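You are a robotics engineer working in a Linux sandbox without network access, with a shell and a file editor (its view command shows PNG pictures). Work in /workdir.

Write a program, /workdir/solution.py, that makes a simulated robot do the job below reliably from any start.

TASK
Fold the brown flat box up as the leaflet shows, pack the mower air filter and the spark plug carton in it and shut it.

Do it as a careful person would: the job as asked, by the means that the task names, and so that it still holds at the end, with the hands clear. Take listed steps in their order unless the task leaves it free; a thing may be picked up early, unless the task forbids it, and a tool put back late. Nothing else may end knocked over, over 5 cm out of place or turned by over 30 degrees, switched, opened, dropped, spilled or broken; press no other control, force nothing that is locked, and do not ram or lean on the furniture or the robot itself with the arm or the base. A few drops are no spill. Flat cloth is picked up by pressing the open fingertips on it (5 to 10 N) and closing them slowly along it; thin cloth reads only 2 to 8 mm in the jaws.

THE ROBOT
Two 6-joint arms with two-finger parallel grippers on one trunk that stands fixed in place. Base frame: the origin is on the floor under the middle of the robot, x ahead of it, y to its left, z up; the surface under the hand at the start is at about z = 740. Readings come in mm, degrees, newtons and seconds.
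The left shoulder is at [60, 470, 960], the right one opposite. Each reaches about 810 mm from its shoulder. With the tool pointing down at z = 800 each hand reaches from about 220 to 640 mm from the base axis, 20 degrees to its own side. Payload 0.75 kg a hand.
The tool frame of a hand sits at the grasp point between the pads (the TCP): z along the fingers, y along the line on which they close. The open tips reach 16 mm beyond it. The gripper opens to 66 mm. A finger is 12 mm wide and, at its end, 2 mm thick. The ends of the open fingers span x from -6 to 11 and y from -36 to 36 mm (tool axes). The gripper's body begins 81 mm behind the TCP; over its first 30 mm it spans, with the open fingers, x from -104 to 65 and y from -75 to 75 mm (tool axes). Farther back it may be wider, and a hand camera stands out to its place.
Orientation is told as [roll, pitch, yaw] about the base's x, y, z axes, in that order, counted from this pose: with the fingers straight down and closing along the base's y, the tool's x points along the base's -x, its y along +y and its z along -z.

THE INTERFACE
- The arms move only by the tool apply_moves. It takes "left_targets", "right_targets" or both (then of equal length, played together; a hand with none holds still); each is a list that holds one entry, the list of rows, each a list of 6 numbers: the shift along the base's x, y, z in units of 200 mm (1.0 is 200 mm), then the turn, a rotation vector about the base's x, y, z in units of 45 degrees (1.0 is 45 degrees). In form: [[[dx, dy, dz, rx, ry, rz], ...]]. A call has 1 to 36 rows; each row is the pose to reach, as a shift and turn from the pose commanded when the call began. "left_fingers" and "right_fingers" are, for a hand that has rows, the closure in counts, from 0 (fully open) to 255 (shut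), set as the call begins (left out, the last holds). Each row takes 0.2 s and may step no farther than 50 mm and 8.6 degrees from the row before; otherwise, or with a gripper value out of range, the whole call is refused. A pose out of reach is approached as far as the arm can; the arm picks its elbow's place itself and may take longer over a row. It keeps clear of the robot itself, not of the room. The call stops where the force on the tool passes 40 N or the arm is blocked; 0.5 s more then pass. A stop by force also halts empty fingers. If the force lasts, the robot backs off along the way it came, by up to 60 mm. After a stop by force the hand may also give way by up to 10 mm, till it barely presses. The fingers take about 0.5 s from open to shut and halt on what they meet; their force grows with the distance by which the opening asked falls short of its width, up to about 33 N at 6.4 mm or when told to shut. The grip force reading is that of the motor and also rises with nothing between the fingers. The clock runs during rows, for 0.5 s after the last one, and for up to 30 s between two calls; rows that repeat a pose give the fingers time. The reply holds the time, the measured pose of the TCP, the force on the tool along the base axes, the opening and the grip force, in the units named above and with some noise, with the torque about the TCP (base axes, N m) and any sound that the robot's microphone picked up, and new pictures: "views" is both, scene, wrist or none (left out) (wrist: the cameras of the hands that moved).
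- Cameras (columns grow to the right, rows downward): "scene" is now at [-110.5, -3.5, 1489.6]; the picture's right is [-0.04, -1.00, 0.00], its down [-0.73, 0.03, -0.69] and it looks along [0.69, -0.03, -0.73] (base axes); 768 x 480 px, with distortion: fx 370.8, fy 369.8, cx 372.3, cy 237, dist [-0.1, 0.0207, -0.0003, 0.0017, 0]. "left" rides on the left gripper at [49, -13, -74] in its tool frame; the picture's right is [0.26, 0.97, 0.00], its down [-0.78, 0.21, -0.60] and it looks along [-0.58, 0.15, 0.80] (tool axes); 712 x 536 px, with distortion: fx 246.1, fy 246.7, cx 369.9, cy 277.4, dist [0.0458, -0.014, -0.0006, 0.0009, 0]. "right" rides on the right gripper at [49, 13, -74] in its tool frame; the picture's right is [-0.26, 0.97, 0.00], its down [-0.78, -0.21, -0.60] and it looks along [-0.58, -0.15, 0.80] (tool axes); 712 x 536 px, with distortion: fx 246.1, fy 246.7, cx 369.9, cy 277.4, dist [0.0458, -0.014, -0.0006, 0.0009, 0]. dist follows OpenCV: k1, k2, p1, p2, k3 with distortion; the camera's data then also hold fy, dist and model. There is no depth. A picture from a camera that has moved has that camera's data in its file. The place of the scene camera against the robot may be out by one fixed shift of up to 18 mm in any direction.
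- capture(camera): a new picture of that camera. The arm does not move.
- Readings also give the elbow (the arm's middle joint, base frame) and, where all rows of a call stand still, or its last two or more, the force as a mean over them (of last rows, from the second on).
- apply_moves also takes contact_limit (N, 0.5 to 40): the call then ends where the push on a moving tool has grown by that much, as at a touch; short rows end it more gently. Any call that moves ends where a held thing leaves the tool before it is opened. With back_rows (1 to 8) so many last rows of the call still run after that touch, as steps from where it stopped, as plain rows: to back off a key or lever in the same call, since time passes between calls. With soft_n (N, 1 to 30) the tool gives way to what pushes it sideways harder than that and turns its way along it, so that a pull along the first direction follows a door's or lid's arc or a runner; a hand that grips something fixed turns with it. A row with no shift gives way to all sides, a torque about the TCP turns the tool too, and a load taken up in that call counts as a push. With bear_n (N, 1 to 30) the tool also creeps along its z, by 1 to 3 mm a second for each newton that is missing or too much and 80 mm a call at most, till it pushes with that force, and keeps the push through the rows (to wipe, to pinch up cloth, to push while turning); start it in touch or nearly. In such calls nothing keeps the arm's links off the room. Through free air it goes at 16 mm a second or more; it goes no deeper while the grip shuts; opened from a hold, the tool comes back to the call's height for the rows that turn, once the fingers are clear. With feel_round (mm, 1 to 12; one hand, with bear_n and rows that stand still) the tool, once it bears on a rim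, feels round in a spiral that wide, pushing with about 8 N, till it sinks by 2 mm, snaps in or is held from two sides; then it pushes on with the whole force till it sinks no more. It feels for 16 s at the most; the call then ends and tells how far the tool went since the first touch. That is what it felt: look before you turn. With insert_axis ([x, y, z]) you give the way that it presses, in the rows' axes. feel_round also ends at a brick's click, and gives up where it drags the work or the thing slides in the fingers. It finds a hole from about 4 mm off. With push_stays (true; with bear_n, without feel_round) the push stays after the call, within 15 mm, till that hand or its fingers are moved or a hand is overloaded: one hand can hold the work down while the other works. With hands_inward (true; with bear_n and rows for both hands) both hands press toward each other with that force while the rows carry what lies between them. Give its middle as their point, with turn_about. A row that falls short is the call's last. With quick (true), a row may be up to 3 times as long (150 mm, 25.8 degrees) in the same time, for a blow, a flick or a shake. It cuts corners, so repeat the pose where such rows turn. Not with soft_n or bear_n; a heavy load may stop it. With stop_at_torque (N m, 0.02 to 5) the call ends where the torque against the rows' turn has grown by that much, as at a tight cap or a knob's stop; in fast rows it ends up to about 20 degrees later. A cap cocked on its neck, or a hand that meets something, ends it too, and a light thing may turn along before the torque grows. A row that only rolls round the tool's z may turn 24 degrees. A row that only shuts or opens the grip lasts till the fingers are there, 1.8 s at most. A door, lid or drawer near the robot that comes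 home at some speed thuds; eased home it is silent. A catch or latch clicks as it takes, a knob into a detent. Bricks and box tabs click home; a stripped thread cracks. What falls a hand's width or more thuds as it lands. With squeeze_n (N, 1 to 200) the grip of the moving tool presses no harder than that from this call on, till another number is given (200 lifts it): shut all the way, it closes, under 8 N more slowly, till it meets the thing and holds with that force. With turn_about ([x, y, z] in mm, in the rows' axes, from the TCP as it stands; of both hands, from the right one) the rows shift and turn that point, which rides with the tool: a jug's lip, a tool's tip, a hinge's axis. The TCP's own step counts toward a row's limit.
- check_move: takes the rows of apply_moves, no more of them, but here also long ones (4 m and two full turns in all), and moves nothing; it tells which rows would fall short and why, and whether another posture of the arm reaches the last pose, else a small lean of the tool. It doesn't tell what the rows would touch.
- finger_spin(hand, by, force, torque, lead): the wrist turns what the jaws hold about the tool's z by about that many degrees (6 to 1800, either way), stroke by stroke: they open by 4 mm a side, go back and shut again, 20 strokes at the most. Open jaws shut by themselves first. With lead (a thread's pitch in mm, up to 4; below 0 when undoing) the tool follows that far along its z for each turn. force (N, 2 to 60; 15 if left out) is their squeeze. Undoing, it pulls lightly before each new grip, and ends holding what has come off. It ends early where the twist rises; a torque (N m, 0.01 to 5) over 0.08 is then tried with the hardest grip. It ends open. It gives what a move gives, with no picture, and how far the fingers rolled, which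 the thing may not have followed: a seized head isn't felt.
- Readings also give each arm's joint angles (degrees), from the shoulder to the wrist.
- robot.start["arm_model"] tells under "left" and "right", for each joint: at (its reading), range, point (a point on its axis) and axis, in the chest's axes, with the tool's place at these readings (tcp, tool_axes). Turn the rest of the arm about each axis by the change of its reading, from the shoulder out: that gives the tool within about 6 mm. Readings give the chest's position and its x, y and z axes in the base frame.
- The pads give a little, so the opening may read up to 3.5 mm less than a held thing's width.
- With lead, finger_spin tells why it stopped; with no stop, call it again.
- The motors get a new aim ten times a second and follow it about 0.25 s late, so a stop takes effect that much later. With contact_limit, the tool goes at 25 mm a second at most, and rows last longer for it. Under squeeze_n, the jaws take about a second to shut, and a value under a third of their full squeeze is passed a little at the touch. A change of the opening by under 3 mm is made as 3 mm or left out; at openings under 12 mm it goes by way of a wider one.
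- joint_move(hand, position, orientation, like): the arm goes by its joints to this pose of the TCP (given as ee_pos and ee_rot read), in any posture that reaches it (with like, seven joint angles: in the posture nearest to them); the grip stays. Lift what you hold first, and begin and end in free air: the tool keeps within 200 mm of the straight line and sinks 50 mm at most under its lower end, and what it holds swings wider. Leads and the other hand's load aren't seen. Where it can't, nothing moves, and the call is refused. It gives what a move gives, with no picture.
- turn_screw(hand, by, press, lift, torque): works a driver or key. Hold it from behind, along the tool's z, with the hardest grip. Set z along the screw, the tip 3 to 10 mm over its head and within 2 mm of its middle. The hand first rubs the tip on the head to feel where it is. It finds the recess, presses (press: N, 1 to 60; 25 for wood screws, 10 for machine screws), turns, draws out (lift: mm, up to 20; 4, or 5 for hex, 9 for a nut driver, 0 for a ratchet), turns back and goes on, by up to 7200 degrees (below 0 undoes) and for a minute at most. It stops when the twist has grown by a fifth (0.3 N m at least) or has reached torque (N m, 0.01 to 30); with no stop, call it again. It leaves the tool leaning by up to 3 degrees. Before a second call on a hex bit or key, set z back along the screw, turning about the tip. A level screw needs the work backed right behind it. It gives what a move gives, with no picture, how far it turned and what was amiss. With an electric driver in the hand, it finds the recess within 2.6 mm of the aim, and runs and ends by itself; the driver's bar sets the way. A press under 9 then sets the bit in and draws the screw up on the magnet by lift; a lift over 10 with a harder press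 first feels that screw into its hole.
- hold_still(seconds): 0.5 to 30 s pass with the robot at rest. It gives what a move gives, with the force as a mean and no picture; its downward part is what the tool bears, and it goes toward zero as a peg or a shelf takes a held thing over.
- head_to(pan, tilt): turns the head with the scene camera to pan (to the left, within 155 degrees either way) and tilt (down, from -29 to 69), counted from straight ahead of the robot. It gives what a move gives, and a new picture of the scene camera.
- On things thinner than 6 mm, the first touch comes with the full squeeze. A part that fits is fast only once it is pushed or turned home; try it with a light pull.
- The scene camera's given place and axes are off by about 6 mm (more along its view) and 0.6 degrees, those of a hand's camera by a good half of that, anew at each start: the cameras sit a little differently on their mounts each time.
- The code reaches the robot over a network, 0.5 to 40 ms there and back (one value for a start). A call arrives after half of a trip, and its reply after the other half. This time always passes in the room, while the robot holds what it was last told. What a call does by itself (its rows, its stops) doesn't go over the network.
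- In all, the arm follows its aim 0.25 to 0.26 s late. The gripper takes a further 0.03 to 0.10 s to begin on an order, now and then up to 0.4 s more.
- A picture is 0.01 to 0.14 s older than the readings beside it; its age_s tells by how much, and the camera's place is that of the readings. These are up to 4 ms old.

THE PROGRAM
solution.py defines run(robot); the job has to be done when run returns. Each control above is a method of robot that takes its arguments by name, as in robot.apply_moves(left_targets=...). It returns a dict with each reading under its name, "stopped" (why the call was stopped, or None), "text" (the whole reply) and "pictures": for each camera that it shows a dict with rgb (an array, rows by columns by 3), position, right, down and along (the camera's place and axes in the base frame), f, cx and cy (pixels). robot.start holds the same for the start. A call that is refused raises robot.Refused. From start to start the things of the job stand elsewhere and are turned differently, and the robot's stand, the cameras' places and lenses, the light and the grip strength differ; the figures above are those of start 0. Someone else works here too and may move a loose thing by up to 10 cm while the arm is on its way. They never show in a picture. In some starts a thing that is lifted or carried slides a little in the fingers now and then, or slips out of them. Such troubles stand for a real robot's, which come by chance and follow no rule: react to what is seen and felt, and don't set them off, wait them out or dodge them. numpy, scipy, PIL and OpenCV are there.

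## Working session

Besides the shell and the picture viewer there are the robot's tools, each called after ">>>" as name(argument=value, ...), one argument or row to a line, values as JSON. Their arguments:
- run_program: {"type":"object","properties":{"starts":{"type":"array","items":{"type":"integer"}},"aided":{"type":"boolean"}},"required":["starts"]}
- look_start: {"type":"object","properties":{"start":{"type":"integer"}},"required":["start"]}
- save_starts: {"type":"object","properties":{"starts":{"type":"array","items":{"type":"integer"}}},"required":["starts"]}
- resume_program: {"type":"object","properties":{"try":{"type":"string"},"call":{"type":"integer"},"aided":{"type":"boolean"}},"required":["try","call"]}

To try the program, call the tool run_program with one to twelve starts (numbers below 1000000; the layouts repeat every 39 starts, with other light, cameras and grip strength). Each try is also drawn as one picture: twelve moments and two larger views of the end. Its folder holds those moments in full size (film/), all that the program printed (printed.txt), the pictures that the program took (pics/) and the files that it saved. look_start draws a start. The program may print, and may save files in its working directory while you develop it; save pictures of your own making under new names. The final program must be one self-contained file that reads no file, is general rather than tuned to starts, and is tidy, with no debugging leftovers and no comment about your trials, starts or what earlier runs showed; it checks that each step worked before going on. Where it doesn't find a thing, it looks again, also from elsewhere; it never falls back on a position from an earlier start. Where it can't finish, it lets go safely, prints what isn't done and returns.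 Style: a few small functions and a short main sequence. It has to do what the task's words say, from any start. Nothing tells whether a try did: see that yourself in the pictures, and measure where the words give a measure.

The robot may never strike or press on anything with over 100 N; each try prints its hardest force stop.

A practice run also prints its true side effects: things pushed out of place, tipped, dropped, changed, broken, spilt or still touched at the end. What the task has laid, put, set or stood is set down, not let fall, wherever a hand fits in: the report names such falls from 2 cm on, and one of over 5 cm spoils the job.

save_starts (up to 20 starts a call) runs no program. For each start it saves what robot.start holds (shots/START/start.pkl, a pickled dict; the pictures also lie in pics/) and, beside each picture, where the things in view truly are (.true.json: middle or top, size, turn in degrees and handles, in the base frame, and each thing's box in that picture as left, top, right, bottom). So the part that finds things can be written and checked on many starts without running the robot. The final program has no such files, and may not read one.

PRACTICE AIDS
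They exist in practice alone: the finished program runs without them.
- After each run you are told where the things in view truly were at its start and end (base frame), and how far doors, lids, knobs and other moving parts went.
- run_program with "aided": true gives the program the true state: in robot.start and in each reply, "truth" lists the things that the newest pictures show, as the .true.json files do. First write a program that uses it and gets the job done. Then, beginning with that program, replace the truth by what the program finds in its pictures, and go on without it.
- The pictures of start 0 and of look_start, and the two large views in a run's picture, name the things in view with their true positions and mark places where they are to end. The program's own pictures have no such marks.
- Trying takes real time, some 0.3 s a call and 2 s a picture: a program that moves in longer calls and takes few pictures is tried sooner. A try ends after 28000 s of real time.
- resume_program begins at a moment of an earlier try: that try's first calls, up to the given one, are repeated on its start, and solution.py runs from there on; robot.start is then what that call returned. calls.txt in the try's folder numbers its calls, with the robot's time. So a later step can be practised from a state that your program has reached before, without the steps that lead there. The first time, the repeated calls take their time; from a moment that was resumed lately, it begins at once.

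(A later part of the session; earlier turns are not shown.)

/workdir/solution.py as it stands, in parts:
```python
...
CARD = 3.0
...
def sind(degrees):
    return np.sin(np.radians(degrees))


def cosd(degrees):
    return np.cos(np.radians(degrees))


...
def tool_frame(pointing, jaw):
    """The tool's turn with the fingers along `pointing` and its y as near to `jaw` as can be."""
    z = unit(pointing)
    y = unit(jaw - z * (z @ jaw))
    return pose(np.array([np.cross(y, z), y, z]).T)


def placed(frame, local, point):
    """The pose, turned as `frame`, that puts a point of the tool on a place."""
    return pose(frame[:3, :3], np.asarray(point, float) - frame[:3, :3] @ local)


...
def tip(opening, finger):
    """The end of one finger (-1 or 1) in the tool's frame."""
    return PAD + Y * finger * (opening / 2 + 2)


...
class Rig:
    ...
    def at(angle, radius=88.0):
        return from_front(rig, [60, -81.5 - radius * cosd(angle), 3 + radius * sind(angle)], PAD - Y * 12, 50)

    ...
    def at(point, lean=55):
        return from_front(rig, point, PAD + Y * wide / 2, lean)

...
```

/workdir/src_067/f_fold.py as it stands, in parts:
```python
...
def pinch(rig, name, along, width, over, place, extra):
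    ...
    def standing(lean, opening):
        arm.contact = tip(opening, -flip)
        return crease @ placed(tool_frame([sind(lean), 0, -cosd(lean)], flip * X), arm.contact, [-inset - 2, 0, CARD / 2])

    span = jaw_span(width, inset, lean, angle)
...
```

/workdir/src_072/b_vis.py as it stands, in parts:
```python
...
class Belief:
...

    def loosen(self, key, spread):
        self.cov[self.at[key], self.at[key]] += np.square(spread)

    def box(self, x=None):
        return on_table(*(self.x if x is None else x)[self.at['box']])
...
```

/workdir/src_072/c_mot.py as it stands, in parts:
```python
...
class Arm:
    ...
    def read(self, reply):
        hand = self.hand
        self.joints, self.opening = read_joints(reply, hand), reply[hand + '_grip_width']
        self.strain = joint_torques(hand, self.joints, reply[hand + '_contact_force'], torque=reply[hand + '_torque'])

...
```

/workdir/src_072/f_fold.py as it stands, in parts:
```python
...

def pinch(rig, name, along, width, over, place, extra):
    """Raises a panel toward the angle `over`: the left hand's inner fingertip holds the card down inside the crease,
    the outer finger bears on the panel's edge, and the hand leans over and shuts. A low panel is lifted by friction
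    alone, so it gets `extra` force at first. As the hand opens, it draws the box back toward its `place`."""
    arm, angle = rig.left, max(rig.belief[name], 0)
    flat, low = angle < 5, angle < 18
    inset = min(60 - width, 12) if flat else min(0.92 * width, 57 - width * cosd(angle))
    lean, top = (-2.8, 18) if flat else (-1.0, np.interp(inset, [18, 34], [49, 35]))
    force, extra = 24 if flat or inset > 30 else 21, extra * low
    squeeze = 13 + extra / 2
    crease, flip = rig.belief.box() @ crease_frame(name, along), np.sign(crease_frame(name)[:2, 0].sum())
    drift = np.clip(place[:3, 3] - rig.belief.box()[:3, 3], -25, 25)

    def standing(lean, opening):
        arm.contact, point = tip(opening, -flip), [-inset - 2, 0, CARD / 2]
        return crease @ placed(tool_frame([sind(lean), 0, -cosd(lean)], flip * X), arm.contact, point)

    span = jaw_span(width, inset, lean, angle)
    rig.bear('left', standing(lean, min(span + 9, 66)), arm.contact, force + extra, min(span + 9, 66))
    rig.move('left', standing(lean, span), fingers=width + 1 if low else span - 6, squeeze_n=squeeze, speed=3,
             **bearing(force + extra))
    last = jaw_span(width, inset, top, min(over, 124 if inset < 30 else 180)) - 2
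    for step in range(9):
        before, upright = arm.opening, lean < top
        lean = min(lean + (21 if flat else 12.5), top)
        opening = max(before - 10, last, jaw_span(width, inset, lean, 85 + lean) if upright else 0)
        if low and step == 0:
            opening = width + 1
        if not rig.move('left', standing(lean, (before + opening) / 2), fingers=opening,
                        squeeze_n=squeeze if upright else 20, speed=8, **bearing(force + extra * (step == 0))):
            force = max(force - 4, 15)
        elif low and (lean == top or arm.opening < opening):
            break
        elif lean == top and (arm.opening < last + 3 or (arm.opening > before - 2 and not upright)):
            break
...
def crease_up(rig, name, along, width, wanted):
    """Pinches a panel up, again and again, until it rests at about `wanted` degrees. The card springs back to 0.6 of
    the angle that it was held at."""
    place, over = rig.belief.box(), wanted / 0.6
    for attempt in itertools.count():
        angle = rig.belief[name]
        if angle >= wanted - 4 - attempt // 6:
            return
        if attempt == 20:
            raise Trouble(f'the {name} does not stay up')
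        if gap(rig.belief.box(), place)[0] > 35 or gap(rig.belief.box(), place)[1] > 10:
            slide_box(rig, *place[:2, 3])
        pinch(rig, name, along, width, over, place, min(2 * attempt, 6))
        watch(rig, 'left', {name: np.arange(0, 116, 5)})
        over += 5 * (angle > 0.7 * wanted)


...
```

```bash
cd /workdir && grep -h "STATE before end" runs/072_*/log.txt; ls -l --time-style=full-iso runs/072_*/log.txt runs/072_*/film.png | awk '{print $7,$9}'; cat tmp/s5.py; cat tmp/e2.txt
```

```text
STATE before end call 445 clock 783.8 real 950
STATE before end call 725 clock 1479.7 real 2062
STATE before end call 787 clock 1585.2 real 2298
STATE before end call 863 clock 1644.5 real 2286
STATE before end call 806 clock 1585.8 real 2217
STATE before end call 745 clock 1505.7 real 2116
STATE before end call 839 clock 1582.3 real 2244
STATE before end call 937 clock 1746.2 real 2448
00:00:00.000000000 runs/072_start104/film.png
00:15:55.845672911 runs/072_start104/log.txt
00:00:00.000000000 runs/072_start105/film.png
00:34:10.473719080 runs/072_start105/log.txt
00:00:00.000000000 runs/072_start106/film.png
00:38:06.077729018 runs/072_start106/log.txt
00:00:00.000000000 runs/072_start111/film.png
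00:37:53.021728467 runs/072_start111/log.txt
00:00:00.000000000 runs/072_start113/film.png
00:37:03.145726363 runs/072_start113/log.txt
00:00:00.000000000 runs/072_start115/film.png
00:35:18.857721965 runs/072_start115/log.txt
00:00:00.000000000 runs/072_start116/film.png
00:37:10.353726667 runs/072_start116/log.txt
00:00:00.000000000 runs/072_start94/film.png
00:40:53.889736096 runs/072_start94/log.txt
import glob,re,sys
for f in sorted(sum([glob.glob(f'/workdir/runs/{r}*/log.txt') for r in sys.argv[2:]],[])):
    blocks=re.split(r'(?m)^STATE before ',open(f).read());ang={}
    for b in blocks:
        m=re.match(r'pinch (\S+) \S+ \S+ \S+ (\d+) call (\d+)',b)
        if not m or not re.fullmatch(sys.argv[1],m[1]): continue
        before=ang.get(m[1],0);L=[re.sub(r'\. ',' ',l).replace('.]',']') for l in b.splitlines() if l.startswith('  l') or l.startswith('STOP')]
        tv=re.findall(re.escape(m[1])+r'=(-?\d+\.\d)',b)
        if tv: ang[m[1]]=float(tv[-1])
        if before>5: continue
        P=[l for l in L if re.search(r' P [12]\d| P 3\d',l) or l.startswith('STOP')]
        def short(l):
            if l.startswith('STOP'): return 'STOP'
            t=re.findall(r'\[([^\]]*)\]',l);a=t[0].split();c=t[1].split();F=t[3].split()
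            return f"{a[0]},{a[2]}/{c[0]},{c[2]} F{F[0]},{F[2]} w{re.search(r' w (\S+)',l)[1][:4]}"+(''.join(re.findall(r' g \d+',l)).replace(' ',''))+(''.join(' B'+x for x in re.findall(r'B\[(\d+)',l)))
        print(f.split('/')[3][9:],m[1],'+'+m[2],f'{before:.0f}>{max([0,*map(float,tv)]):.0f}>{ang.get(m[1],0):.0f}',' | '.join(map(short,P)))
auto(rig);place=rig.belief.box()
for k in range(3):
    pinch(rig,'side+',0,49.2,141.7,place,0);watch(rig,'left',{'side+':np.arange(0,116,5)})
    if rig.belief['side+']>20: break
```

```bash
cd /workdir && cat > tmp/s6.py <<'E'
import sys,glob,re
# per panel: the angle after each pinch (truth), S = force stop
for run in sys.argv[1:]:
  for f in sorted(glob.glob(f'/workdir/runs/{run}*/log.txt')):
    L=open(f).read().splitlines();res={};cur=None;tr={}
    for l in L:
        for k,v in re.findall(r'((?:side|wing)[+-]|flap)=(-?[\d.]+)',l.split('TRUE')[-1] if l.startswith('LOOK') else l): tr[k]=float(v)
        m=re.match(r'STATE before pinch (\S+)',l)
        if m: cur=m[1];st=''
        elif cur and l.startswith('STOP') and 'force' in l: st+='S'
        elif cur and l.startswith('LOOK'):
            m=re.search(re.escape(cur)+r'=(-?\d+)',l)
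            res.setdefault(cur,[]).append(f"{m[1]}{st}");cur=None
    print(f.split('/')[3],' | '.join(k+' '+' '.join(v if len(v)<9 else v[:4]+['..%d..'%len(v)]+v[-3:]) for k,v in res.items()))
E
python3 tmp/s6.py 065 066 067 068 069 070 071 072
```

```text
065_start44 side+ 5 9 8 11 34 72 79 84 | side- 5 28 69 81 85
065_start45 side+ 8 35 68 79 84 | side- 8 8 28 69S 79 85 | wing+ 12 26 52 79S 81 81S 92 | wing- 12 15 33 65 80 90 | flap 9 32 55 58 58 66
065_start54 side+ 5 4 10 27 71 82 | side- 9 29 72 81 82 | wing+ 9 12 26 51 ..11.. 84S 84S 101 | wing- 10 29 50 100 | flap 10 35 63
065_start60 side+ 1 3 12 37 69 78 82 | side- 8 30 30S 70 80 84 | wing+ 3 13 26 65 65S 66S 66S 66S
065_start69 
065_start70 side+ 9 33 66 79 84 | side- 9 31 67 78 84 | wing+ 7 17 37 69 90 | wing- 10 31 72 86 | flap 8 33 59 62
065_start71 side+ 4 9 24 70 78 82 | side- 10 29 70 80 84 | wing+ 1 2S 9 6 ..15.. 84S 85S 85S
065_start73 side+ 8 10 9 34 60 82 | side- 8 30 71 80 81 85 | wing+ 8 15 27 48 69 76S 76S 102 | wing- 10 30 72 100 | flap -1 29 38 62
066_start44 side+ -0 6 7 10 31 71 79 84 | side- 8 30 71 81 84 | wing+ 7 17 28 69 87 | wing- 11 22 37 72 88 | flap -5
066_start69 side+ 6 9 37 69 75 83 | side- 10 30 72 80 84 | wing+ 12 9 11 11 ..9.. 26 68 85 | wing- 13 28 72 88 | flap 10 32 60
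066_start70 side+ 5 10 37 65 82 | side- 10 31 70 78 84 | wing+ 5 26 45 70 90 | wing- 10 30 73 85 | flap 8 31 57 58 65
066_start71 side+ 3 10 35 71 78 83 | side- 5 27 69 81 83 | wing+ 3 13 26 70 83 91 | wing- 11 32 69 97 | flap 2 9 42 48 63
067_start78 side+ 6 5 7 32 70 75 80 | side- 6 8 31 73 80 85 | wing+ 9 7 9 10 28 65 81 89 | wing- 13 31 66 84 100 | flap 8 34 61
067_start79 side+ 1 1 5 14 ..9.. 71 78 81 | side- 8 10 31 70 80 83 | wing+ 9 13 17 37 68 84 90 | wing- 11 30 70 81 86 | flap 9 35 59
067_start80 side+ 8 9 32 64 81 83 | side- 6 9 27 67 78 58 85 | wing+ 14 23 58 85 | wing- 11 23 51 90 | flap 10 32 60
067_start86 side+ 5 13 38 68 79 83 | side- 20 32 72 80 85 | wing+ 7 26 52 87 | wing- 10 30 73 85 100 | flap 8 34 61
067_start87 side+ 3 10 30 68 79 84 | side- 6 29 66 80 86 | wing+ 8 7 26 56 86 | wing- 13 25 40 70 84 86 | flap 9 34 57 61
067_start88 side+ 1 4 10 32 65 80 85 | side- 8 31 68 79 84 | wing+ 7 16 41 68 84 91 | wing- 12 21 38 65 100 | flap 7 34 59
067_start90 side+ 4 8 29 68 76 84 | side- 9 11S 31 72 80 84 | wing+ 7 17 37 69 86 | wing- 9 22 38 70S 81 100 | flap 9 37 61
067_start91 side+ 4 9 29 67 77 83 | side- 8 30 71 80 86 | wing+ 7 14 26 59 75 85 | wing- 14 28 52 88 | flap 7 33 44 61
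068_start100 side+ 0 2 9 27 72 77 83 | side- 7 25 72 80 84 | wing+ 14 11 20 28 72 90 | wing- 8 14 27 75 94 | flap 9 21 41 49 62
068_start101 side+ -0 1 1 -0 ..20.. 70 74 84 | side- 5 8 7S 29 71 79 84 | wing+ 8 14 31 65 89 89 93 | wing- 8 26 66 95 | flap 14 30 54 62
068_start102 side+ 3S 5S 15 43 67 76 80 | side- 10 28 73 81 83 | wing+ 14 20 68 92 | wing- 17 24 24 46 73 95 | flap -1 1 37 48 60
068_start103 side+ 3 12 41 72 79 84 | side- 9 30 71 80 86 | wing+ 6 14 28 73 90 | wing- 11 28 63 107 | flap 7 35 61
068_start92 side+ -0 0 1 0 ..14.. 45 72 83 | side- 9 30 72 80 84 | wing+ 14 30 53 92 | wing- 11 15 30 73 94 | flap 6 34 55 59
068_start94 
068_start95 side+ 1 3 11 40 70 78 83 | side- 9 25 69 79 85 | wing+ 4 14 28 69 92 | wing- 10 27 52 86 93 | flap 13 34 57 61
068_start98 side+ 7 26 68 79 83 | side- 9 30 69 79 83 | wing+ 5 28 56 91 | wing- 11 28 49 70 94 | flap 6 34 60
069_start101 side+ -0 -0 -0
070_start101 
071_start101 side+ 12 41
072_start104 side+ 10 27 69 79 83 | side- 0S 0S 1S -0S ..20.. 1S 0S 1S
072_start105 side+ 10 27 68 78 83 | side- 10 28 68 81 | wing+ -1 14 31 72 92 | wing- 7 29 56 93 | flap 4 15 39 61
072_start106 side+ 10 29 70 78 84 | side- 10 25 71 80 83 | wing+ 2 14 26 56 86 90 | wing- 12 16 31 68 94 | flap 10 36 60
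072_start111 side+ 10 27 71 81 | side- 10 30 71 78 84 | wing+ 1 2 5S 12S ..9.. 69 88 93S | wing- 0S 0S 0S 0S ..20.. 0S 0S 0S
072_start113 side+ 13 29 64 81 81 | side- 9 28 68 82 | wing+ 16 31 64 91 | wing- 3SS -0S 0SS -0SS ..20.. 7S 8S 10S
072_start115 side+ 13 30 66 83 | side- 9 32 72 78 84 | wing+ 1 14 24 30 69 91 | wing- 11 30 74 93 | flap 10 34 60
072_start116 side+ 10 27 65 83 | side- 10 30 72 80 83 | wing+ 0 16 31 59 91 | wing- 1SSSSS 1SS 1SS 1S ..20.. 1SS 2SS 1SS
072_start94 side+ 5 12 26 65 81 84 | side- 9 17 33 73 77 80 | wing+ 3 1 -0 12S ..9.. 28 67 90 | wing- 0S 2SS 2S 2S ..20.. 6S 10S 9S
```

```bash
cd /workdir && python3 - <<'E'
p='src/f_fold.py'
s=open(p).read()
def rep(a,b):
    global s
    assert s.count(a)==1,a
    s=s.replace(a,b)
rep('''def pinch(rig, name, along, width, over, place, extra):
    """Raises a panel toward the angle `over`: the left hand's inner fingertip holds the card down inside the crease,
    the outer finger bears on the panel's edge, and the hand leans over and shuts. A low panel is lifted by friction
    alone, so it gets `extra` force at first. As the hand opens, it draws the box back toward its `place`."""
''','''def pinch(rig, name, along, width, over, place, attempt):
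    """Raises a panel toward the angle `over`: the left hand's inner fingertip holds the card down inside the crease,
    the outer finger bears on the panel's edge, and the hand leans over and shuts. As the hand opens, it draws the box
    back toward its `place`. A low panel is lifted by friction alone, so later attempts use more force. The far side
    rises best if the jaws shut before the hand leans, the others if they shut while it leans; every fourth attempt
    does it the other way."""
''')
rep('''    force, extra = 24 if flat or inset > 30 else 21, extra * low
    squeeze = 13 + extra / 2
''','''    force, extra = 24 if flat or inset > 30 else 21, min(2 * attempt, 6) * low
    shut_first = low and (name == 'side+') != (attempt % 4 == 3)
    squeeze = (16 if flat and not shut_first else 13) + extra / 2
''')
rep('''        arm.contact, point = tip(opening, -flip), [-inset - 2, 0, CARD / 2]
        return crease @ placed(tool_frame([sind(lean), 0, -cosd(lean)], flip * X), arm.contact, point)
''','''        arm.contact = tip(opening, -flip)
        return crease @ placed(tool_frame([sind(lean), 0, -cosd(lean)], flip * X), arm.contact, [-inset - 2, 0, CARD / 2])
''')
rep("fingers=width + 1 if low else span - 6, squeeze_n=squeeze, speed=3,","fingers=width + 1 if shut_first else span - 6, squeeze_n=squeeze, speed=3,")
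rep("        if low and step == 0:","        if shut_first and step == 0:")
rep("pinch(rig, name, along, width, over, place, min(2 * attempt, 6))","pinch(rig, name, along, width, over, place, attempt)")
open(p,'w').write(s)
E
diff src_067/f_fold.py src/f_fold.py; dev/m.sh final; python3 - <<'E'
import ast,builtins
src=open('/workdir/solution.py').read()
t=ast.parse(src)
defined={n.name for n in ast.walk(t) if isinstance(n,(ast.FunctionDef,ast.ClassDef))}
names=[n.id for n in ast.walk(t) if isinstance(n,ast.Name) and isinstance(n.ctx,ast.Load)]+[n.attr for n in ast.walk(t) if isinstance(n,ast.Attribute)]
print('unused defs',[d for d in defined if d not in names and not d.startswith('__')])
stored={n.id for n in ast.walk(t) if isinstance(n,ast.Name) and isinstance(n.ctx,ast.Store)}
print('unused vars',[d for d in stored if d not in names and d!='_'])
print('longest line',max(map(len,src.splitlines())),'lines',len(src.splitlines()))
E
grep -n "open(\|pickle\|truth" solution.py
```

```text
101c101
< def pinch(rig, name, along, width, over, place, extra):
---
> def pinch(rig, name, along, width, over, place, attempt):
103,104c103,106
<     the outer finger bears on the panel's edge, and the hand leans over and shuts. A low panel is lifted by friction
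<     alone, so it gets `extra` force at first. As the hand opens, it draws the box back toward its `place`."""
---
>     the outer finger bears on the panel's edge, and the hand leans over and shuts. As the hand opens, it draws the box
>     back toward its `place`. A low panel is lifted by friction alone, so later attempts use more force. The far side
>     rises best if the jaws shut before the hand leans, the others if they shut while it leans; every fourth attempt
>     does it the other way."""
109,110c111,113
<     force, extra = 24 if flat or inset > 30 else 21, extra * low
<     squeeze = (16 if flat else 13) + extra / 2
---
>     force, extra = 24 if flat or inset > 30 else 21, min(2 * attempt, 6) * low
>     shut_first = low and (name == 'side+') != (attempt % 4 == 3)
>     squeeze = (16 if flat and not shut_first else 13) + extra / 2
120c123,124
<     rig.move('left', standing(lean, span), fingers=span - 6, squeeze_n=squeeze, speed=3, **bearing(force + extra))
---
>     rig.move('left', standing(lean, span), fingers=width + 1 if shut_first else span - 6, squeeze_n=squeeze, speed=3,
>              **bearing(force + extra))
125a130,131
>         if shut_first and step == 0:
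>             opening = width + 1
142c148
<     rig.move('left', raised(upright), raised(shifted(upright, crease[:3, 0] * (inset - 60)), OVERVIEW))
---
>     rig.move('left', raised(upright), raised(shifted(upright, crease[:3, 0] * (inset - 95)), OVERVIEW))
157c163
<         pinch(rig, name, along, width, over, place, min(2 * attempt, 6))
---
>         pinch(rig, name, along, width, over, place, attempt)
213c219,220
<     """Raises the wings to a right angle and the flap less far, so that it will wedge behind the front wall."""
---
>     """Raises the wings past a right angle, so that they will clear the sides, and the flap less far, so that it will
>     wedge behind the front wall."""
215c222
<     crease_up(rig, 'wing+', 221, 41.3, 89)
---
>     crease_up(rig, 'wing+', 221, 41.3, 94)
217c224
<     crease_up(rig, 'wing-', 221, 41.3, 89)
---
>     crease_up(rig, 'wing-', 221, 41.3, 94)
unused defs ['run', 'loosen']
unused vars []
longest line 125 lines 1598
```

```bash
cd /workdir && python3 - <<'E'
p='src/b_vis.py'
s=open(p).read()
a='''    def loosen(self, key, spread):
        self.cov[self.at[key], self.at[key]] += np.square(spread)

'''
assert a in s
open(p,'w').write(s.replace(a,''))
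E
grep -n loosen src/*.py dev/wrap.py; dev/m.sh final && rm -rf src_073 && cp -r src src_073 && tail -22 solution.py
```

```text
    """Sets down what is carried, opens both hands and takes them clear."""
    for hand, arm in rig.arms.items():
        try:
            arm.restart()
            if arm.carrying:
                rig.move(hand, shifted(arm.goal(), Z * (TABLE + 9 - apply(arm.goal(), PAD)[2])), speed=8, contact_limit=8)
            rig.move(hand, arm.goal(), fingers=50, free=False)
            rig.move(hand, raised(arm.goal(), OVERVIEW), speed=14, free=False)
            rig.park(hand)
        except Exception as trouble:
            print(f'The {hand} hand may not be clear: {trouble}.')


def run(robot):
    rig = Rig(robot)
    for count, step in enumerate(STEPS):
        try:
            step(rig)
        except Exception as trouble:
            print(f'Stopped: {trouble}. Not done:', ', '.join(left.__name__.replace('_', ' ') for left in STEPS[count:]))
            return let_go(rig)
    print('The box is folded, packed and shut.')
```

>>> run_program(
  starts=[133,143,150,152,155,120,121,124,128,135,136,153],
)

```text
start 133: the program ran to its end; ended at 1545 s after 779 calls; force stops 1, the hardest at 40 N; side effects: none; picture: runs/073_start133/film.png
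truly, at the start (base frame, mm): brown flat box middle [450.0, 197.0, 741.0], turned 11.0 degrees; mower air filter middle [615.0, -124.0, 750.0], turned -84.0 degrees; brown flat box inside top [450.0, 199.0, 743.0], turned 11.0 degrees; spark plug carton middle [463.0, -118.0, 751.0], turned 29.0 degrees; brown flat box left back ear middle [316.0, 278.0, 741.0], turned to 0.0 degrees (shut 90.0, open 0.0); brown flat box left side middle [336.0, 174.0, 741.0], turned to 0.0 degrees (shut 90.0, open 0.0); brown flat box back wall middle [429.0, 301.0, 741.0], turned to -0.0 degrees (shut 90.0, open 0.0); brown flat box left lid wing middle [305.0, 382.0, 741.0], turned to 0.0 degrees (shut 90.0, open 0.0); brown flat box left front ear middle [358.0, 69.0, 741.0], turned to -0.0 degrees (shut 90.0, open 0.0); brown flat box lid middle [409.0, 400.0, 741.0], turned to 0.0 degrees (shut 90.0, open 0.0); brown flat box front wall middle [471.0, 93.0, 741.0], turned to -0.0 degrees (shut 90.0, open 0.0); brown flat box wall top middle [477.0, 65.0, 741.0], turned to -0.0 degrees (shut 90.0, open 0.0); brown flat box right back ear middle [543.0, 323.0, 741.0], turned to 0.0 degrees (shut 90.0, open 0.0); brown flat box right side middle [564.0, 220.0, 741.0], turned to 0.0 degrees (shut 90.0, open 0.0); brown flat box inner wall middle [482.0, 38.0, 741.0], turned to 0.0 degrees (shut 90.0, open 0.0); brown flat box right lid wing middle [513.0, 424.0, 741.0], turned to 0.0 degrees (shut 90.0, open 0.0)
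truly, at the end (base frame, mm): brown flat box middle [360.0, 35.0, 741.0], turned -3.0 degrees; mower air filter middle [381.0, 41.0, 753.0], turned -93.0 degrees; brown flat box inside top [361.0, 37.0, 743.0], turned -3.0 degrees; spark plug carton middle [322.0, 44.0, 754.0], turned 87.0 degrees; brown flat box back wall middle [365.0, 118.0, 766.0], turned to 87.6 degrees (shut 90.0, open 0.0); brown flat box right back ear middle [428.0, 110.0, 766.0], turned to 89.5 degrees (shut 90.0, open 0.0); brown flat box wall top middle [357.0, -43.0, 791.0], turned to 89.7 degrees (shut 90.0, open 0.0); brown flat box lid middle [361.0, 42.0, 787.0], turned to 94.9 degrees (shut 90.0, open 0.0); brown flat box front wall middle [357.0, -47.0, 766.0], turned to 89.4 degrees (shut 90.0, open 0.0); brown flat box inner wall middle [357.0, -39.0, 766.0], turned to 89.5 degrees (shut 90.0, open 0.0); brown flat box right front ear middle [419.0, -46.0, 766.0], turned to 89.6 degrees (shut 90.0, open 0.0); brown flat box left lid wing middle [275.0, 44.0, 768.0], turned to 94.8 degrees (shut 90.0, open 0.0); brown flat box lid flap middle [357.0, -35.0, 764.0], turned to 84.8 degrees (shut 90.0, open 0.0); brown flat box left side middle [269.0, 40.0, 766.0], turned to 89.7 degrees (shut 90.0, open 0.0)
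truly, parts that move: brown flat box left back ear turns from 90 (shut) to 0 (open) degrees: 0 at the start, -20.6 to 153.1 on the way, 90.1 at the end; brown flat box left side turns from 90 (shut) to 0 (open) degrees: 0 at the start, 0 to 143.6 on the way, 89.7 at the end; brown flat box back wall turns from 90 (shut) to 0 (open) degrees: -0 at the start, -1.5 to 90.5 on the way, 87.6 at the end; brown flat box left lid wing turns from 90 (shut) to 0 (open) degrees: 0 at the start, 0 to 160.1 on the way, 94.8 at the end; brown flat box left front ear turns from 90 (shut) to 0 (open) degrees: -0 at the start, -20.6 to 145.7 on the way, 89.6 at the end; brown flat box lid turns from 90 (shut) to 0 (open) degrees: 0 at the start, -0.7 to 94.9 on the way, 94.9 at the end; brown flat box front wall turns from 90 (shut) to 0 (open) degrees: -0 at the start, -1.2 to 92.4 on the way, 89.4 at the end; brown flat box wall top turns from 90 (shut) to 0 (open) degrees: -0 at the start, -0.1 to 98.1 on the way, 89.7 at the end
The box is folded, packed and shut.

start 143: the program ran to its end; ended at 1720 s after 892 calls; force stops 3, the hardest at 49 N; side effects: none; picture: runs/073_start143/film.png
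truly, at the start (base frame, mm): brown flat box middle [327.0, 145.0, 741.0], turned 28.0 degrees; mower air filter middle [495.0, -190.0, 750.0], turned -6.0 degrees; brown flat box inside top [327.0, 147.0, 743.0], turned 28.0 degrees; spark plug carton middle [366.0, -116.0, 751.0], turned 158.0 degrees; brown flat box back wall middle [278.0, 239.0, 741.0], turned to -0.0 degrees (shut 90.0, open 0.0); brown flat box front wall middle [377.0, 51.0, 741.0], turned to -0.0 degrees (shut 90.0, open 0.0); brown flat box left side middle [225.0, 91.0, 741.0], turned to 0.0 degrees (shut 90.0, open 0.0); brown flat box right side middle [430.0, 200.0, 741.0], turned to 0.0 degrees (shut 90.0, open 0.0); brown flat box wall top middle [390.0, 27.0, 741.0], turned to -0.0 degrees (shut 90.0, open 0.0); brown flat box left back ear middle [176.0, 185.0, 741.0], turned to 0.0 degrees (shut 90.0, open 0.0); brown flat box right back ear middle [381.0, 293.0, 741.0], turned to 0.0 degrees (shut 90.0, open 0.0); brown flat box left front ear middle [275.0, -4.0, 741.0], turned to -0.0 degrees (shut 90.0, open 0.0); brown flat box right front ear middle [480.0, 104.0, 741.0], turned to -0.0 degrees (shut 90.0, open 0.0); brown flat box inner wall middle [403.0, 2.0, 741.0], turned to -0.0 degrees (shut 90.0, open 0.0); brown flat box lid middle [231.0, 329.0, 741.0], turned to -0.0 degrees (shut 90.0, open 0.0); brown flat box left lid wing middle [136.0, 282.0, 741.0], turned to 0.0 degrees (shut 90.0, open 0.0)
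truly, at the end (base frame, mm): brown flat box middle [369.0, 23.0, 741.0], turned -1.0 degrees; mower air filter middle [391.0, 36.0, 753.0], turned -91.0 degrees; brown flat box inside top [369.0, 25.0, 743.0], turned -1.0 degrees; brown flat box back wall middle [371.0, 105.0, 766.0], turned to 89.2 degrees (shut 90.0, open 0.0); leaflet middle [651.0, 261.0, 873.0], turned -90.0 degrees; brown flat box right back ear middle [434.0, 100.0, 765.0], turned to 89.6 degrees (shut 90.0, open 0.0); brown flat box wall top middle [368.0, -56.0, 791.0], turned to 89.6 degrees (shut 90.0, open 0.0); brown flat box front wall middle [368.0, -59.0, 766.0], turned to 89.4 degrees (shut 90.0, open 0.0); brown flat box inner wall middle [368.0, -52.0, 766.0], turned to 89.5 degrees (shut 90.0, open 0.0); brown flat box right front ear middle [429.0, -57.0, 765.0], turned to 89.6 degrees (shut 90.0, open 0.0); brown flat box lid middle [370.0, 29.0, 788.0], turned to 92.9 degrees (shut 90.0, open 0.0); brown flat box left lid wing middle [284.0, 28.0, 769.0], turned to 93.5 degrees (shut 90.0, open 0.0); brown flat box left side middle [278.0, 25.0, 766.0], turned to 89.5 degrees (shut 90.0, open 0.0)
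truly, parts that move: brown flat box back wall turns from 90 (shut) to 0 (open) degrees: -0 at the start, -1.3 to 90.5 on the way, 89.2 at the end; brown flat box front wall turns from 90 (shut) to 0 (open) degrees: -0 at the start, -2.9 to 93.3 on the way, 89.4 at the end; brown flat box left side turns from 90 (shut) to 0 (open) degrees: 0 at the start, 0 to 138.1 on the way, 89.5 at the end; brown flat box right side turns from 90 (shut) to 0 (open) degrees: 0 at the start, 0 to 140.1 on the way, 91.4 at the end; brown flat box wall top turns from 90 (shut) to 0 (open) degrees: -0 at the start, -0.1 to 97.9 on the way, 89.6 at the end; brown flat box left back ear turns from 90 (shut) to 0 (open) degrees: 0 at the start, -7.4 to 155.4 on the way, 90.1 at the end; brown flat box right back ear turns from 90 (shut) to 0 (open) degrees: 0 at the start, -11.5 to 149.8 on the way, 89.6 at the end; brown flat box left front ear turns from 90 (shut) to 0 (open) degrees: -0 at the start, -7.5 to 145.1 on the way, 89.6 at the end
The box is folded, packed and shut.

start 150: the program ran to its end; ended at 1645 s after 845 calls; force stops 0; side effects: none; picture: runs/073_start150/film.png
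truly, at the start (base frame, mm): brown flat box middle [381.0, 98.0, 741.0], turned 7.0 degrees; mower air filter middle [511.0, -191.0, 750.0], turned 162.0 degrees; brown flat box inside top [381.0, 100.0, 743.0], turned 7.0 degrees; spark plug carton middle [367.0, -178.0, 751.0], turned -71.0 degrees; brown flat box left side middle [266.0, 85.0, 741.0], turned to 0.0 degrees (shut 90.0, open 0.0); brown flat box back wall middle [369.0, 204.0, 741.0], turned to -0.0 degrees (shut 90.0, open 0.0); brown flat box left back ear middle [254.0, 190.0, 741.0], turned to 0.0 degrees (shut 90.0, open 0.0); brown flat box front wall middle [393.0, -7.0, 741.0], turned to -0.0 degrees (shut 90.0, open 0.0); brown flat box left front ear middle [278.0, -22.0, 741.0], turned to -0.0 degrees (shut 90.0, open 0.0); brown flat box right side middle [497.0, 112.0, 741.0], turned to 0.0 degrees (shut 90.0, open 0.0); brown flat box wall top middle [397.0, -35.0, 741.0], turned to -0.0 degrees (shut 90.0, open 0.0); brown flat box right back ear middle [484.0, 217.0, 741.0], turned to 0.0 degrees (shut 90.0, open 0.0); brown flat box lid middle [357.0, 304.0, 741.0], turned to 0.0 degrees (shut 90.0, open 0.0); brown flat box inner wall middle [400.0, -62.0, 741.0], turned to 0.0 degrees (shut 90.0, open 0.0); brown flat box left lid wing middle [252.0, 295.0, 741.0], turned to 0.0 degrees (shut 90.0, open 0.0); brown flat box right front ear middle [509.0, 5.0, 741.0], turned to -0.0 degrees (shut 90.0, open 0.0)
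truly, at the end (base frame, mm): brown flat box middle [364.0, 36.0, 741.0], turned -3.0 degrees; mower air filter middle [385.0, 43.0, 753.0], turned -93.0 degrees; brown flat box inside top [364.0, 38.0, 743.0], turned -3.0 degrees; spark plug carton middle [325.0, 47.0, 754.0], turned -93.0 degrees; brown flat box back wall middle [368.0, 119.0, 766.0], turned to 88.2 degrees (shut 90.0, open 0.0); brown flat box right back ear middle [432.0, 111.0, 766.0], turned to 89.6 degrees (shut 90.0, open 0.0); brown flat box wall top middle [360.0, -42.0, 790.0], turned to 90.7 degrees (shut 90.0, open 0.0); brown flat box lid middle [364.0, 43.0, 787.0], turned to 94.1 degrees (shut 90.0, open 0.0); brown flat box front wall middle [360.0, -45.0, 766.0], turned to 89.4 degrees (shut 90.0, open 0.0); brown flat box left lid wing middle [279.0, 45.0, 769.0], turned to 95.5 degrees (shut 90.0, open 0.0); brown flat box inner wall middle [360.0, -38.0, 766.0], turned to 88.5 degrees (shut 90.0, open 0.0); brown flat box right front ear middle [422.0, -45.0, 766.0], turned to 89.6 degrees (shut 90.0, open 0.0); brown flat box left side middle [272.0, 41.0, 766.0], turned to 89.6 degrees (shut 90.0, open 0.0); brown flat box lid flap middle [360.0, -34.0, 764.0], turned to 85.8 degrees (shut 90.0, open 0.0)
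truly, parts that move: brown flat box left side turns from 90 (shut) to 0 (open) degrees: 0 at the start, 0 to 138.5 on the way, 89.6 at the end; brown flat box back wall turns from 90 (shut) to 0 (open) degrees: -0 at the start, -1.4 to 90.5 on the way, 88.2 at the end; brown flat box left back ear turns from 90 (shut) to 0 (open) degrees: 0 at the start, -8.3 to 154.9 on the way, 90.2 at the end; brown flat box front wall turns from 90 (shut) to 0 (open) degrees: -0 at the start, -4.6 to 93 on the way, 89.4 at the end; brown flat box left front ear turns from 90 (shut) to 0 (open) degrees: -0 at the start, -8.3 to 146.6 on the way, 89.6 at the end; brown flat box right side turns from 90 (shut) to 0 (open) degrees: 0 at the start, 0 to 138.8 on the way, 89.6 at the end; brown flat box wall top turns from 90 (shut) to 0 (open) degrees: -0 at the start, -0.1 to 98.5 on the way, 90.7 at the end; brown flat box right back ear turns from 90 (shut) to 0 (open) degrees: 0 at the start, -8.8 to 151.2 on the way, 89.6 at the end
The box is folded, packed and shut.

start 152: the program ran to its end; ended at 1601 s after 800 calls; force stops 2, the hardest at 40 N; side effects: none; picture: runs/073_start152/film.png
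truly, at the start (base frame, mm): brown flat box middle [399.0, 117.0, 741.0], turned -10.0 degrees; mower air filter middle [489.0, -144.0, 750.0], turned -6.0 degrees; brown flat box inside top [399.0, 119.0, 743.0], turned -10.0 degrees; spark plug carton middle [402.0, -239.0, 751.0], turned 9.0 degrees; brown flat box left side middle [285.0, 137.0, 741.0], turned to 0.0 degrees (shut 90.0, open 0.0); brown flat box inner wall middle [371.0, -42.0, 741.0], turned to 0.0 degrees (shut 90.0, open 0.0); brown flat box left front ear middle [266.0, 31.0, 741.0], turned to -0.0 degrees (shut 90.0, open 0.0); brown flat box wall top middle [376.0, -15.0, 741.0], turned to -0.0 degrees (shut 90.0, open 0.0); brown flat box front wall middle [381.0, 13.0, 741.0], turned to -0.0 degrees (shut 90.0, open 0.0); brown flat box left back ear middle [303.0, 241.0, 741.0], turned to 0.0 degrees (shut 90.0, open 0.0); brown flat box back wall middle [417.0, 222.0, 741.0], turned to -0.0 degrees (shut 90.0, open 0.0); brown flat box right side middle [513.0, 97.0, 741.0], turned to 0.0 degrees (shut 90.0, open 0.0); brown flat box right front ear middle [495.0, -8.0, 741.0], turned to -0.0 degrees (shut 90.0, open 0.0); brown flat box right back ear middle [531.0, 202.0, 741.0], turned to 0.0 degrees (shut 90.0, open 0.0); brown flat box left lid wing middle [331.0, 343.0, 741.0], turned to 0.0 degrees (shut 90.0, open 0.0); brown flat box lid middle [435.0, 322.0, 741.0], turned to 0.0 degrees (shut 90.0, open 0.0)
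truly, at the end (base frame, mm): brown flat box middle [373.0, 38.0, 741.0], turned -1.0 degrees; brown flat box inside top [373.0, 40.0, 743.0], turned -1.0 degrees; spark plug carton middle [334.0, 63.0, 754.0], turned -91.0 degrees; brown flat box back wall middle [374.0, 121.0, 766.0], turned to 87.6 degrees (shut 90.0, open 0.0); brown flat box right back ear middle [438.0, 116.0, 766.0], turned to 89.5 degrees (shut 90.0, open 0.0); brown flat box wall top middle [372.0, -40.0, 791.0], turned to 89.1 degrees (shut 90.0, open 0.0); brown flat box lid middle [373.0, 45.0, 788.0], turned to 94.3 degrees (shut 90.0, open 0.0); brown flat box front wall middle [372.0, -43.0, 766.0], turned to 89.4 degrees (shut 90.0, open 0.0); leaflet middle [682.0, 227.0, 873.0], turned -94.0 degrees; brown flat box inner wall middle [372.0, -36.0, 766.0], turned to 90.0 degrees (shut 90.0, open 0.0); brown flat box left lid wing middle [287.0, 44.0, 769.0], turned to 93.5 degrees (shut 90.0, open 0.0); brown flat box lid flap middle [372.0, -32.0, 765.0], turned to 85.4 degrees (shut 90.0, open 0.0); brown flat box right front ear middle [434.0, -41.0, 766.0], turned to 89.6 degrees (shut 90.0, open 0.0); brown flat box left side middle [281.0, 40.0, 766.0], turned to 89.5 degrees (shut 90.0, open 0.0)
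truly, parts that move: brown flat box left side turns from 90 (shut) to 0 (open) degrees: 0 at the start, 0 to 138.1 on the way, 89.5 at the end; brown flat box inner wall turns from 90 (shut) to 0 (open) degrees: 0 at the start, 0 to 107.9 on the way, 90 at the end; brown flat box left front ear turns from 90 (shut) to 0 (open) degrees: -0 at the start, -7.4 to 146.6 on the way, 89.6 at the end; brown flat box wall top turns from 90 (shut) to 0 (open) degrees: -0 at the start, -0.1 to 98.7 on the way, 89.1 at the end; brown flat box front wall turns from 90 (shut) to 0 (open) degrees: -0 at the start, -2.8 to 93.4 on the way, 89.4 at the end; brown flat box left back ear turns from 90 (shut) to 0 (open) degrees: 0 at the start, -7.4 to 154.1 on the way, 90.1 at the end; brown flat box back wall turns from 90 (shut) to 0 (open) degrees: -0 at the start, -1.4 to 90.5 on the way, 87.6 at the end; brown flat box right side turns from 90 (shut) to 0 (open) degrees: 0 at the start, 0 to 138.8 on the way, 89.7 at the end
The box is folded, packed and shut.

start 155: the program ran to its end; ended at 1598 s after 829 calls; force stops 0; side effects: none; picture: runs/073_start155/film.png
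truly, at the start (base frame, mm): brown flat box middle [349.0, 74.0, 741.0], turned 15.0 degrees; mower air filter middle [522.0, -163.0, 750.0], turned -54.0 degrees; brown flat box inside top [348.0, 76.0, 743.0], turned 15.0 degrees; spark plug carton middle [376.0, -250.0, 751.0], turned 92.0 degrees; brown flat box inner wall middle [390.0, -82.0, 741.0], turned to 0.0 degrees (shut 90.0, open 0.0); brown flat box back wall middle [321.0, 177.0, 741.0], turned to -0.0 degrees (shut 90.0, open 0.0); brown flat box left front ear middle [264.0, -60.0, 741.0], turned to -0.0 degrees (shut 90.0, open 0.0); brown flat box wall top middle [383.0, -56.0, 741.0], turned to -0.0 degrees (shut 90.0, open 0.0); brown flat box front wall middle [376.0, -29.0, 741.0], turned to -0.0 degrees (shut 90.0, open 0.0); brown flat box left back ear middle [209.0, 146.0, 741.0], turned to 0.0 degrees (shut 90.0, open 0.0); brown flat box right back ear middle [433.0, 206.0, 741.0], turned to 0.0 degrees (shut 90.0, open 0.0); brown flat box left side middle [236.0, 44.0, 741.0], turned to 0.0 degrees (shut 90.0, open 0.0); brown flat box lid middle [295.0, 274.0, 741.0], turned to 0.0 degrees (shut 90.0, open 0.0); brown flat box right side middle [461.0, 104.0, 741.0], turned to 0.0 degrees (shut 90.0, open 0.0); brown flat box left lid wing middle [192.0, 250.0, 741.0], turned to 0.0 degrees (shut 90.0, open 0.0); brown flat box right lid wing middle [397.0, 304.0, 741.0], turned to 0.0 degrees (shut 90.0, open 0.0)
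truly, at the end (base frame, mm): brown flat box middle [339.0, 174.0, 741.0], turned 14.0 degrees; mower air filter middle [404.0, 40.0, 750.0], turned -80.0 degrees; brown flat box inside top [338.0, 175.0, 743.0], turned 14.0 degrees; spark plug carton middle [401.0, -232.0, 751.0], turned 109.0 degrees; brown flat box lid flap middle [280.0, 404.0, 886.0], turned to 59.6 degrees (shut 90.0, open 0.0); brown flat box right lid wing middle [379.0, 361.0, 836.0], turned to 93.1 degrees (shut 90.0, open 0.0); brown flat box lid middle [294.0, 348.0, 819.0], turned to -0.3 degrees (shut 90.0, open 0.0); brown flat box left lid wing middle [214.0, 318.0, 836.0], turned to 96.4 degrees (shut 90.0, open 0.0); brown flat box right back ear middle [381.0, 266.0, 766.0], turned to 88.8 degrees (shut 90.0, open 0.0); brown flat box back wall middle [314.0, 271.0, 757.0], turned to 38.4 degrees (shut 90.0, open 0.0); brown flat box left back ear middle [257.0, 233.0, 767.0], turned to 90.0 degrees (shut 90.0, open 0.0); brown flat box right side middle [428.0, 196.0, 766.0], turned to 89.6 degrees (shut 90.0, open 0.0); brown flat box left side middle [250.0, 151.0, 766.0], turned to 88.8 degrees (shut 90.0, open 0.0); brown flat box wall top middle [358.0, 98.0, 791.0], turned to 80.1 degrees (shut 90.0, open 0.0); brown flat box right front ear middle [419.0, 113.0, 766.0], turned to 89.6 degrees (shut 90.0, open 0.0); brown flat box inner wall middle [357.0, 101.0, 768.0], turned to 98.9 degrees (shut 90.0, open 0.0)
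truly, parts that move: brown flat box inner wall turns from 90 (shut) to 0 (open) degrees: 0 at the start, 0 to 108.1 on the way, 98.9 at the end; brown flat box back wall turns from 90 (shut) to 0 (open) degrees: -0 at the start, -1.5 to 90.5 on the way, 38.4 at the end; brown flat box left front ear turns from 90 (shut) to 0 (open) degrees: -0 at the start, -9.1 to 146.3 on the way, 89.6 at the end; brown flat box wall top turns from 90 (shut) to 0 (open) degrees: -0 at the start, -0.1 to 99 on the way, 80.1 at the end; brown flat box front wall turns from 90 (shut) to 0 (open) degrees: -0 at the start, -2.3 to 93.8 on the way, 89.5 at the end; brown flat box left back ear turns from 90 (shut) to 0 (open) degrees: 0 at the start, -9.1 to 153.3 on the way, 90 at the end; brown flat box right back ear turns from 90 (shut) to 0 (open) degrees: 0 at the start, -10 to 148.7 on the way, 88.8 at the end; brown flat box left side turns from 90 (shut) to 0 (open) degrees: 0 at the start, 0 to 138.9 on the way, 88.8 at the end
Stopped: the spark plug carton cannot be moved. Not done: pack, shut lid

start 120: the program ran to its end; ended at 1600 s after 810 calls; force stops 1, the hardest at 40 N; side effects: none; picture: runs/073_start120/film.png
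truly, at the start (base frame, mm): brown flat box middle [431.0, 70.0, 741.0], turned 29.0 degrees; mower air filter middle [643.0, -135.0, 750.0], turned -83.0 degrees; brown flat box inside top [430.0, 72.0, 743.0], turned 29.0 degrees; spark plug carton middle [343.0, -189.0, 751.0], turned -89.0 degrees; brown flat box left front ear middle [382.0, -80.0, 741.0], turned to -0.0 degrees (shut 90.0, open 0.0); brown flat box left back ear middle [278.0, 106.0, 741.0], turned to 0.0 degrees (shut 90.0, open 0.0); brown flat box back wall middle [379.0, 163.0, 741.0], turned to -0.0 degrees (shut 90.0, open 0.0); brown flat box left side middle [329.0, 14.0, 741.0], turned to 0.0 degrees (shut 90.0, open 0.0); brown flat box inner wall middle [509.0, -71.0, 741.0], turned to -0.0 degrees (shut 90.0, open 0.0); brown flat box left lid wing middle [236.0, 203.0, 741.0], turned to 0.0 degrees (shut 90.0, open 0.0); brown flat box wall top middle [496.0, -47.0, 741.0], turned to -0.0 degrees (shut 90.0, open 0.0); brown flat box lid middle [330.0, 251.0, 741.0], turned to -0.0 degrees (shut 90.0, open 0.0); brown flat box front wall middle [483.0, -22.0, 741.0], turned to -0.0 degrees (shut 90.0, open 0.0); brown flat box right back ear middle [481.0, 219.0, 741.0], turned to 0.0 degrees (shut 90.0, open 0.0); brown flat box right side middle [532.0, 127.0, 741.0], turned to 0.0 degrees (shut 90.0, open 0.0); brown flat box right lid wing middle [421.0, 306.0, 741.0], turned to 0.0 degrees (shut 90.0, open 0.0)
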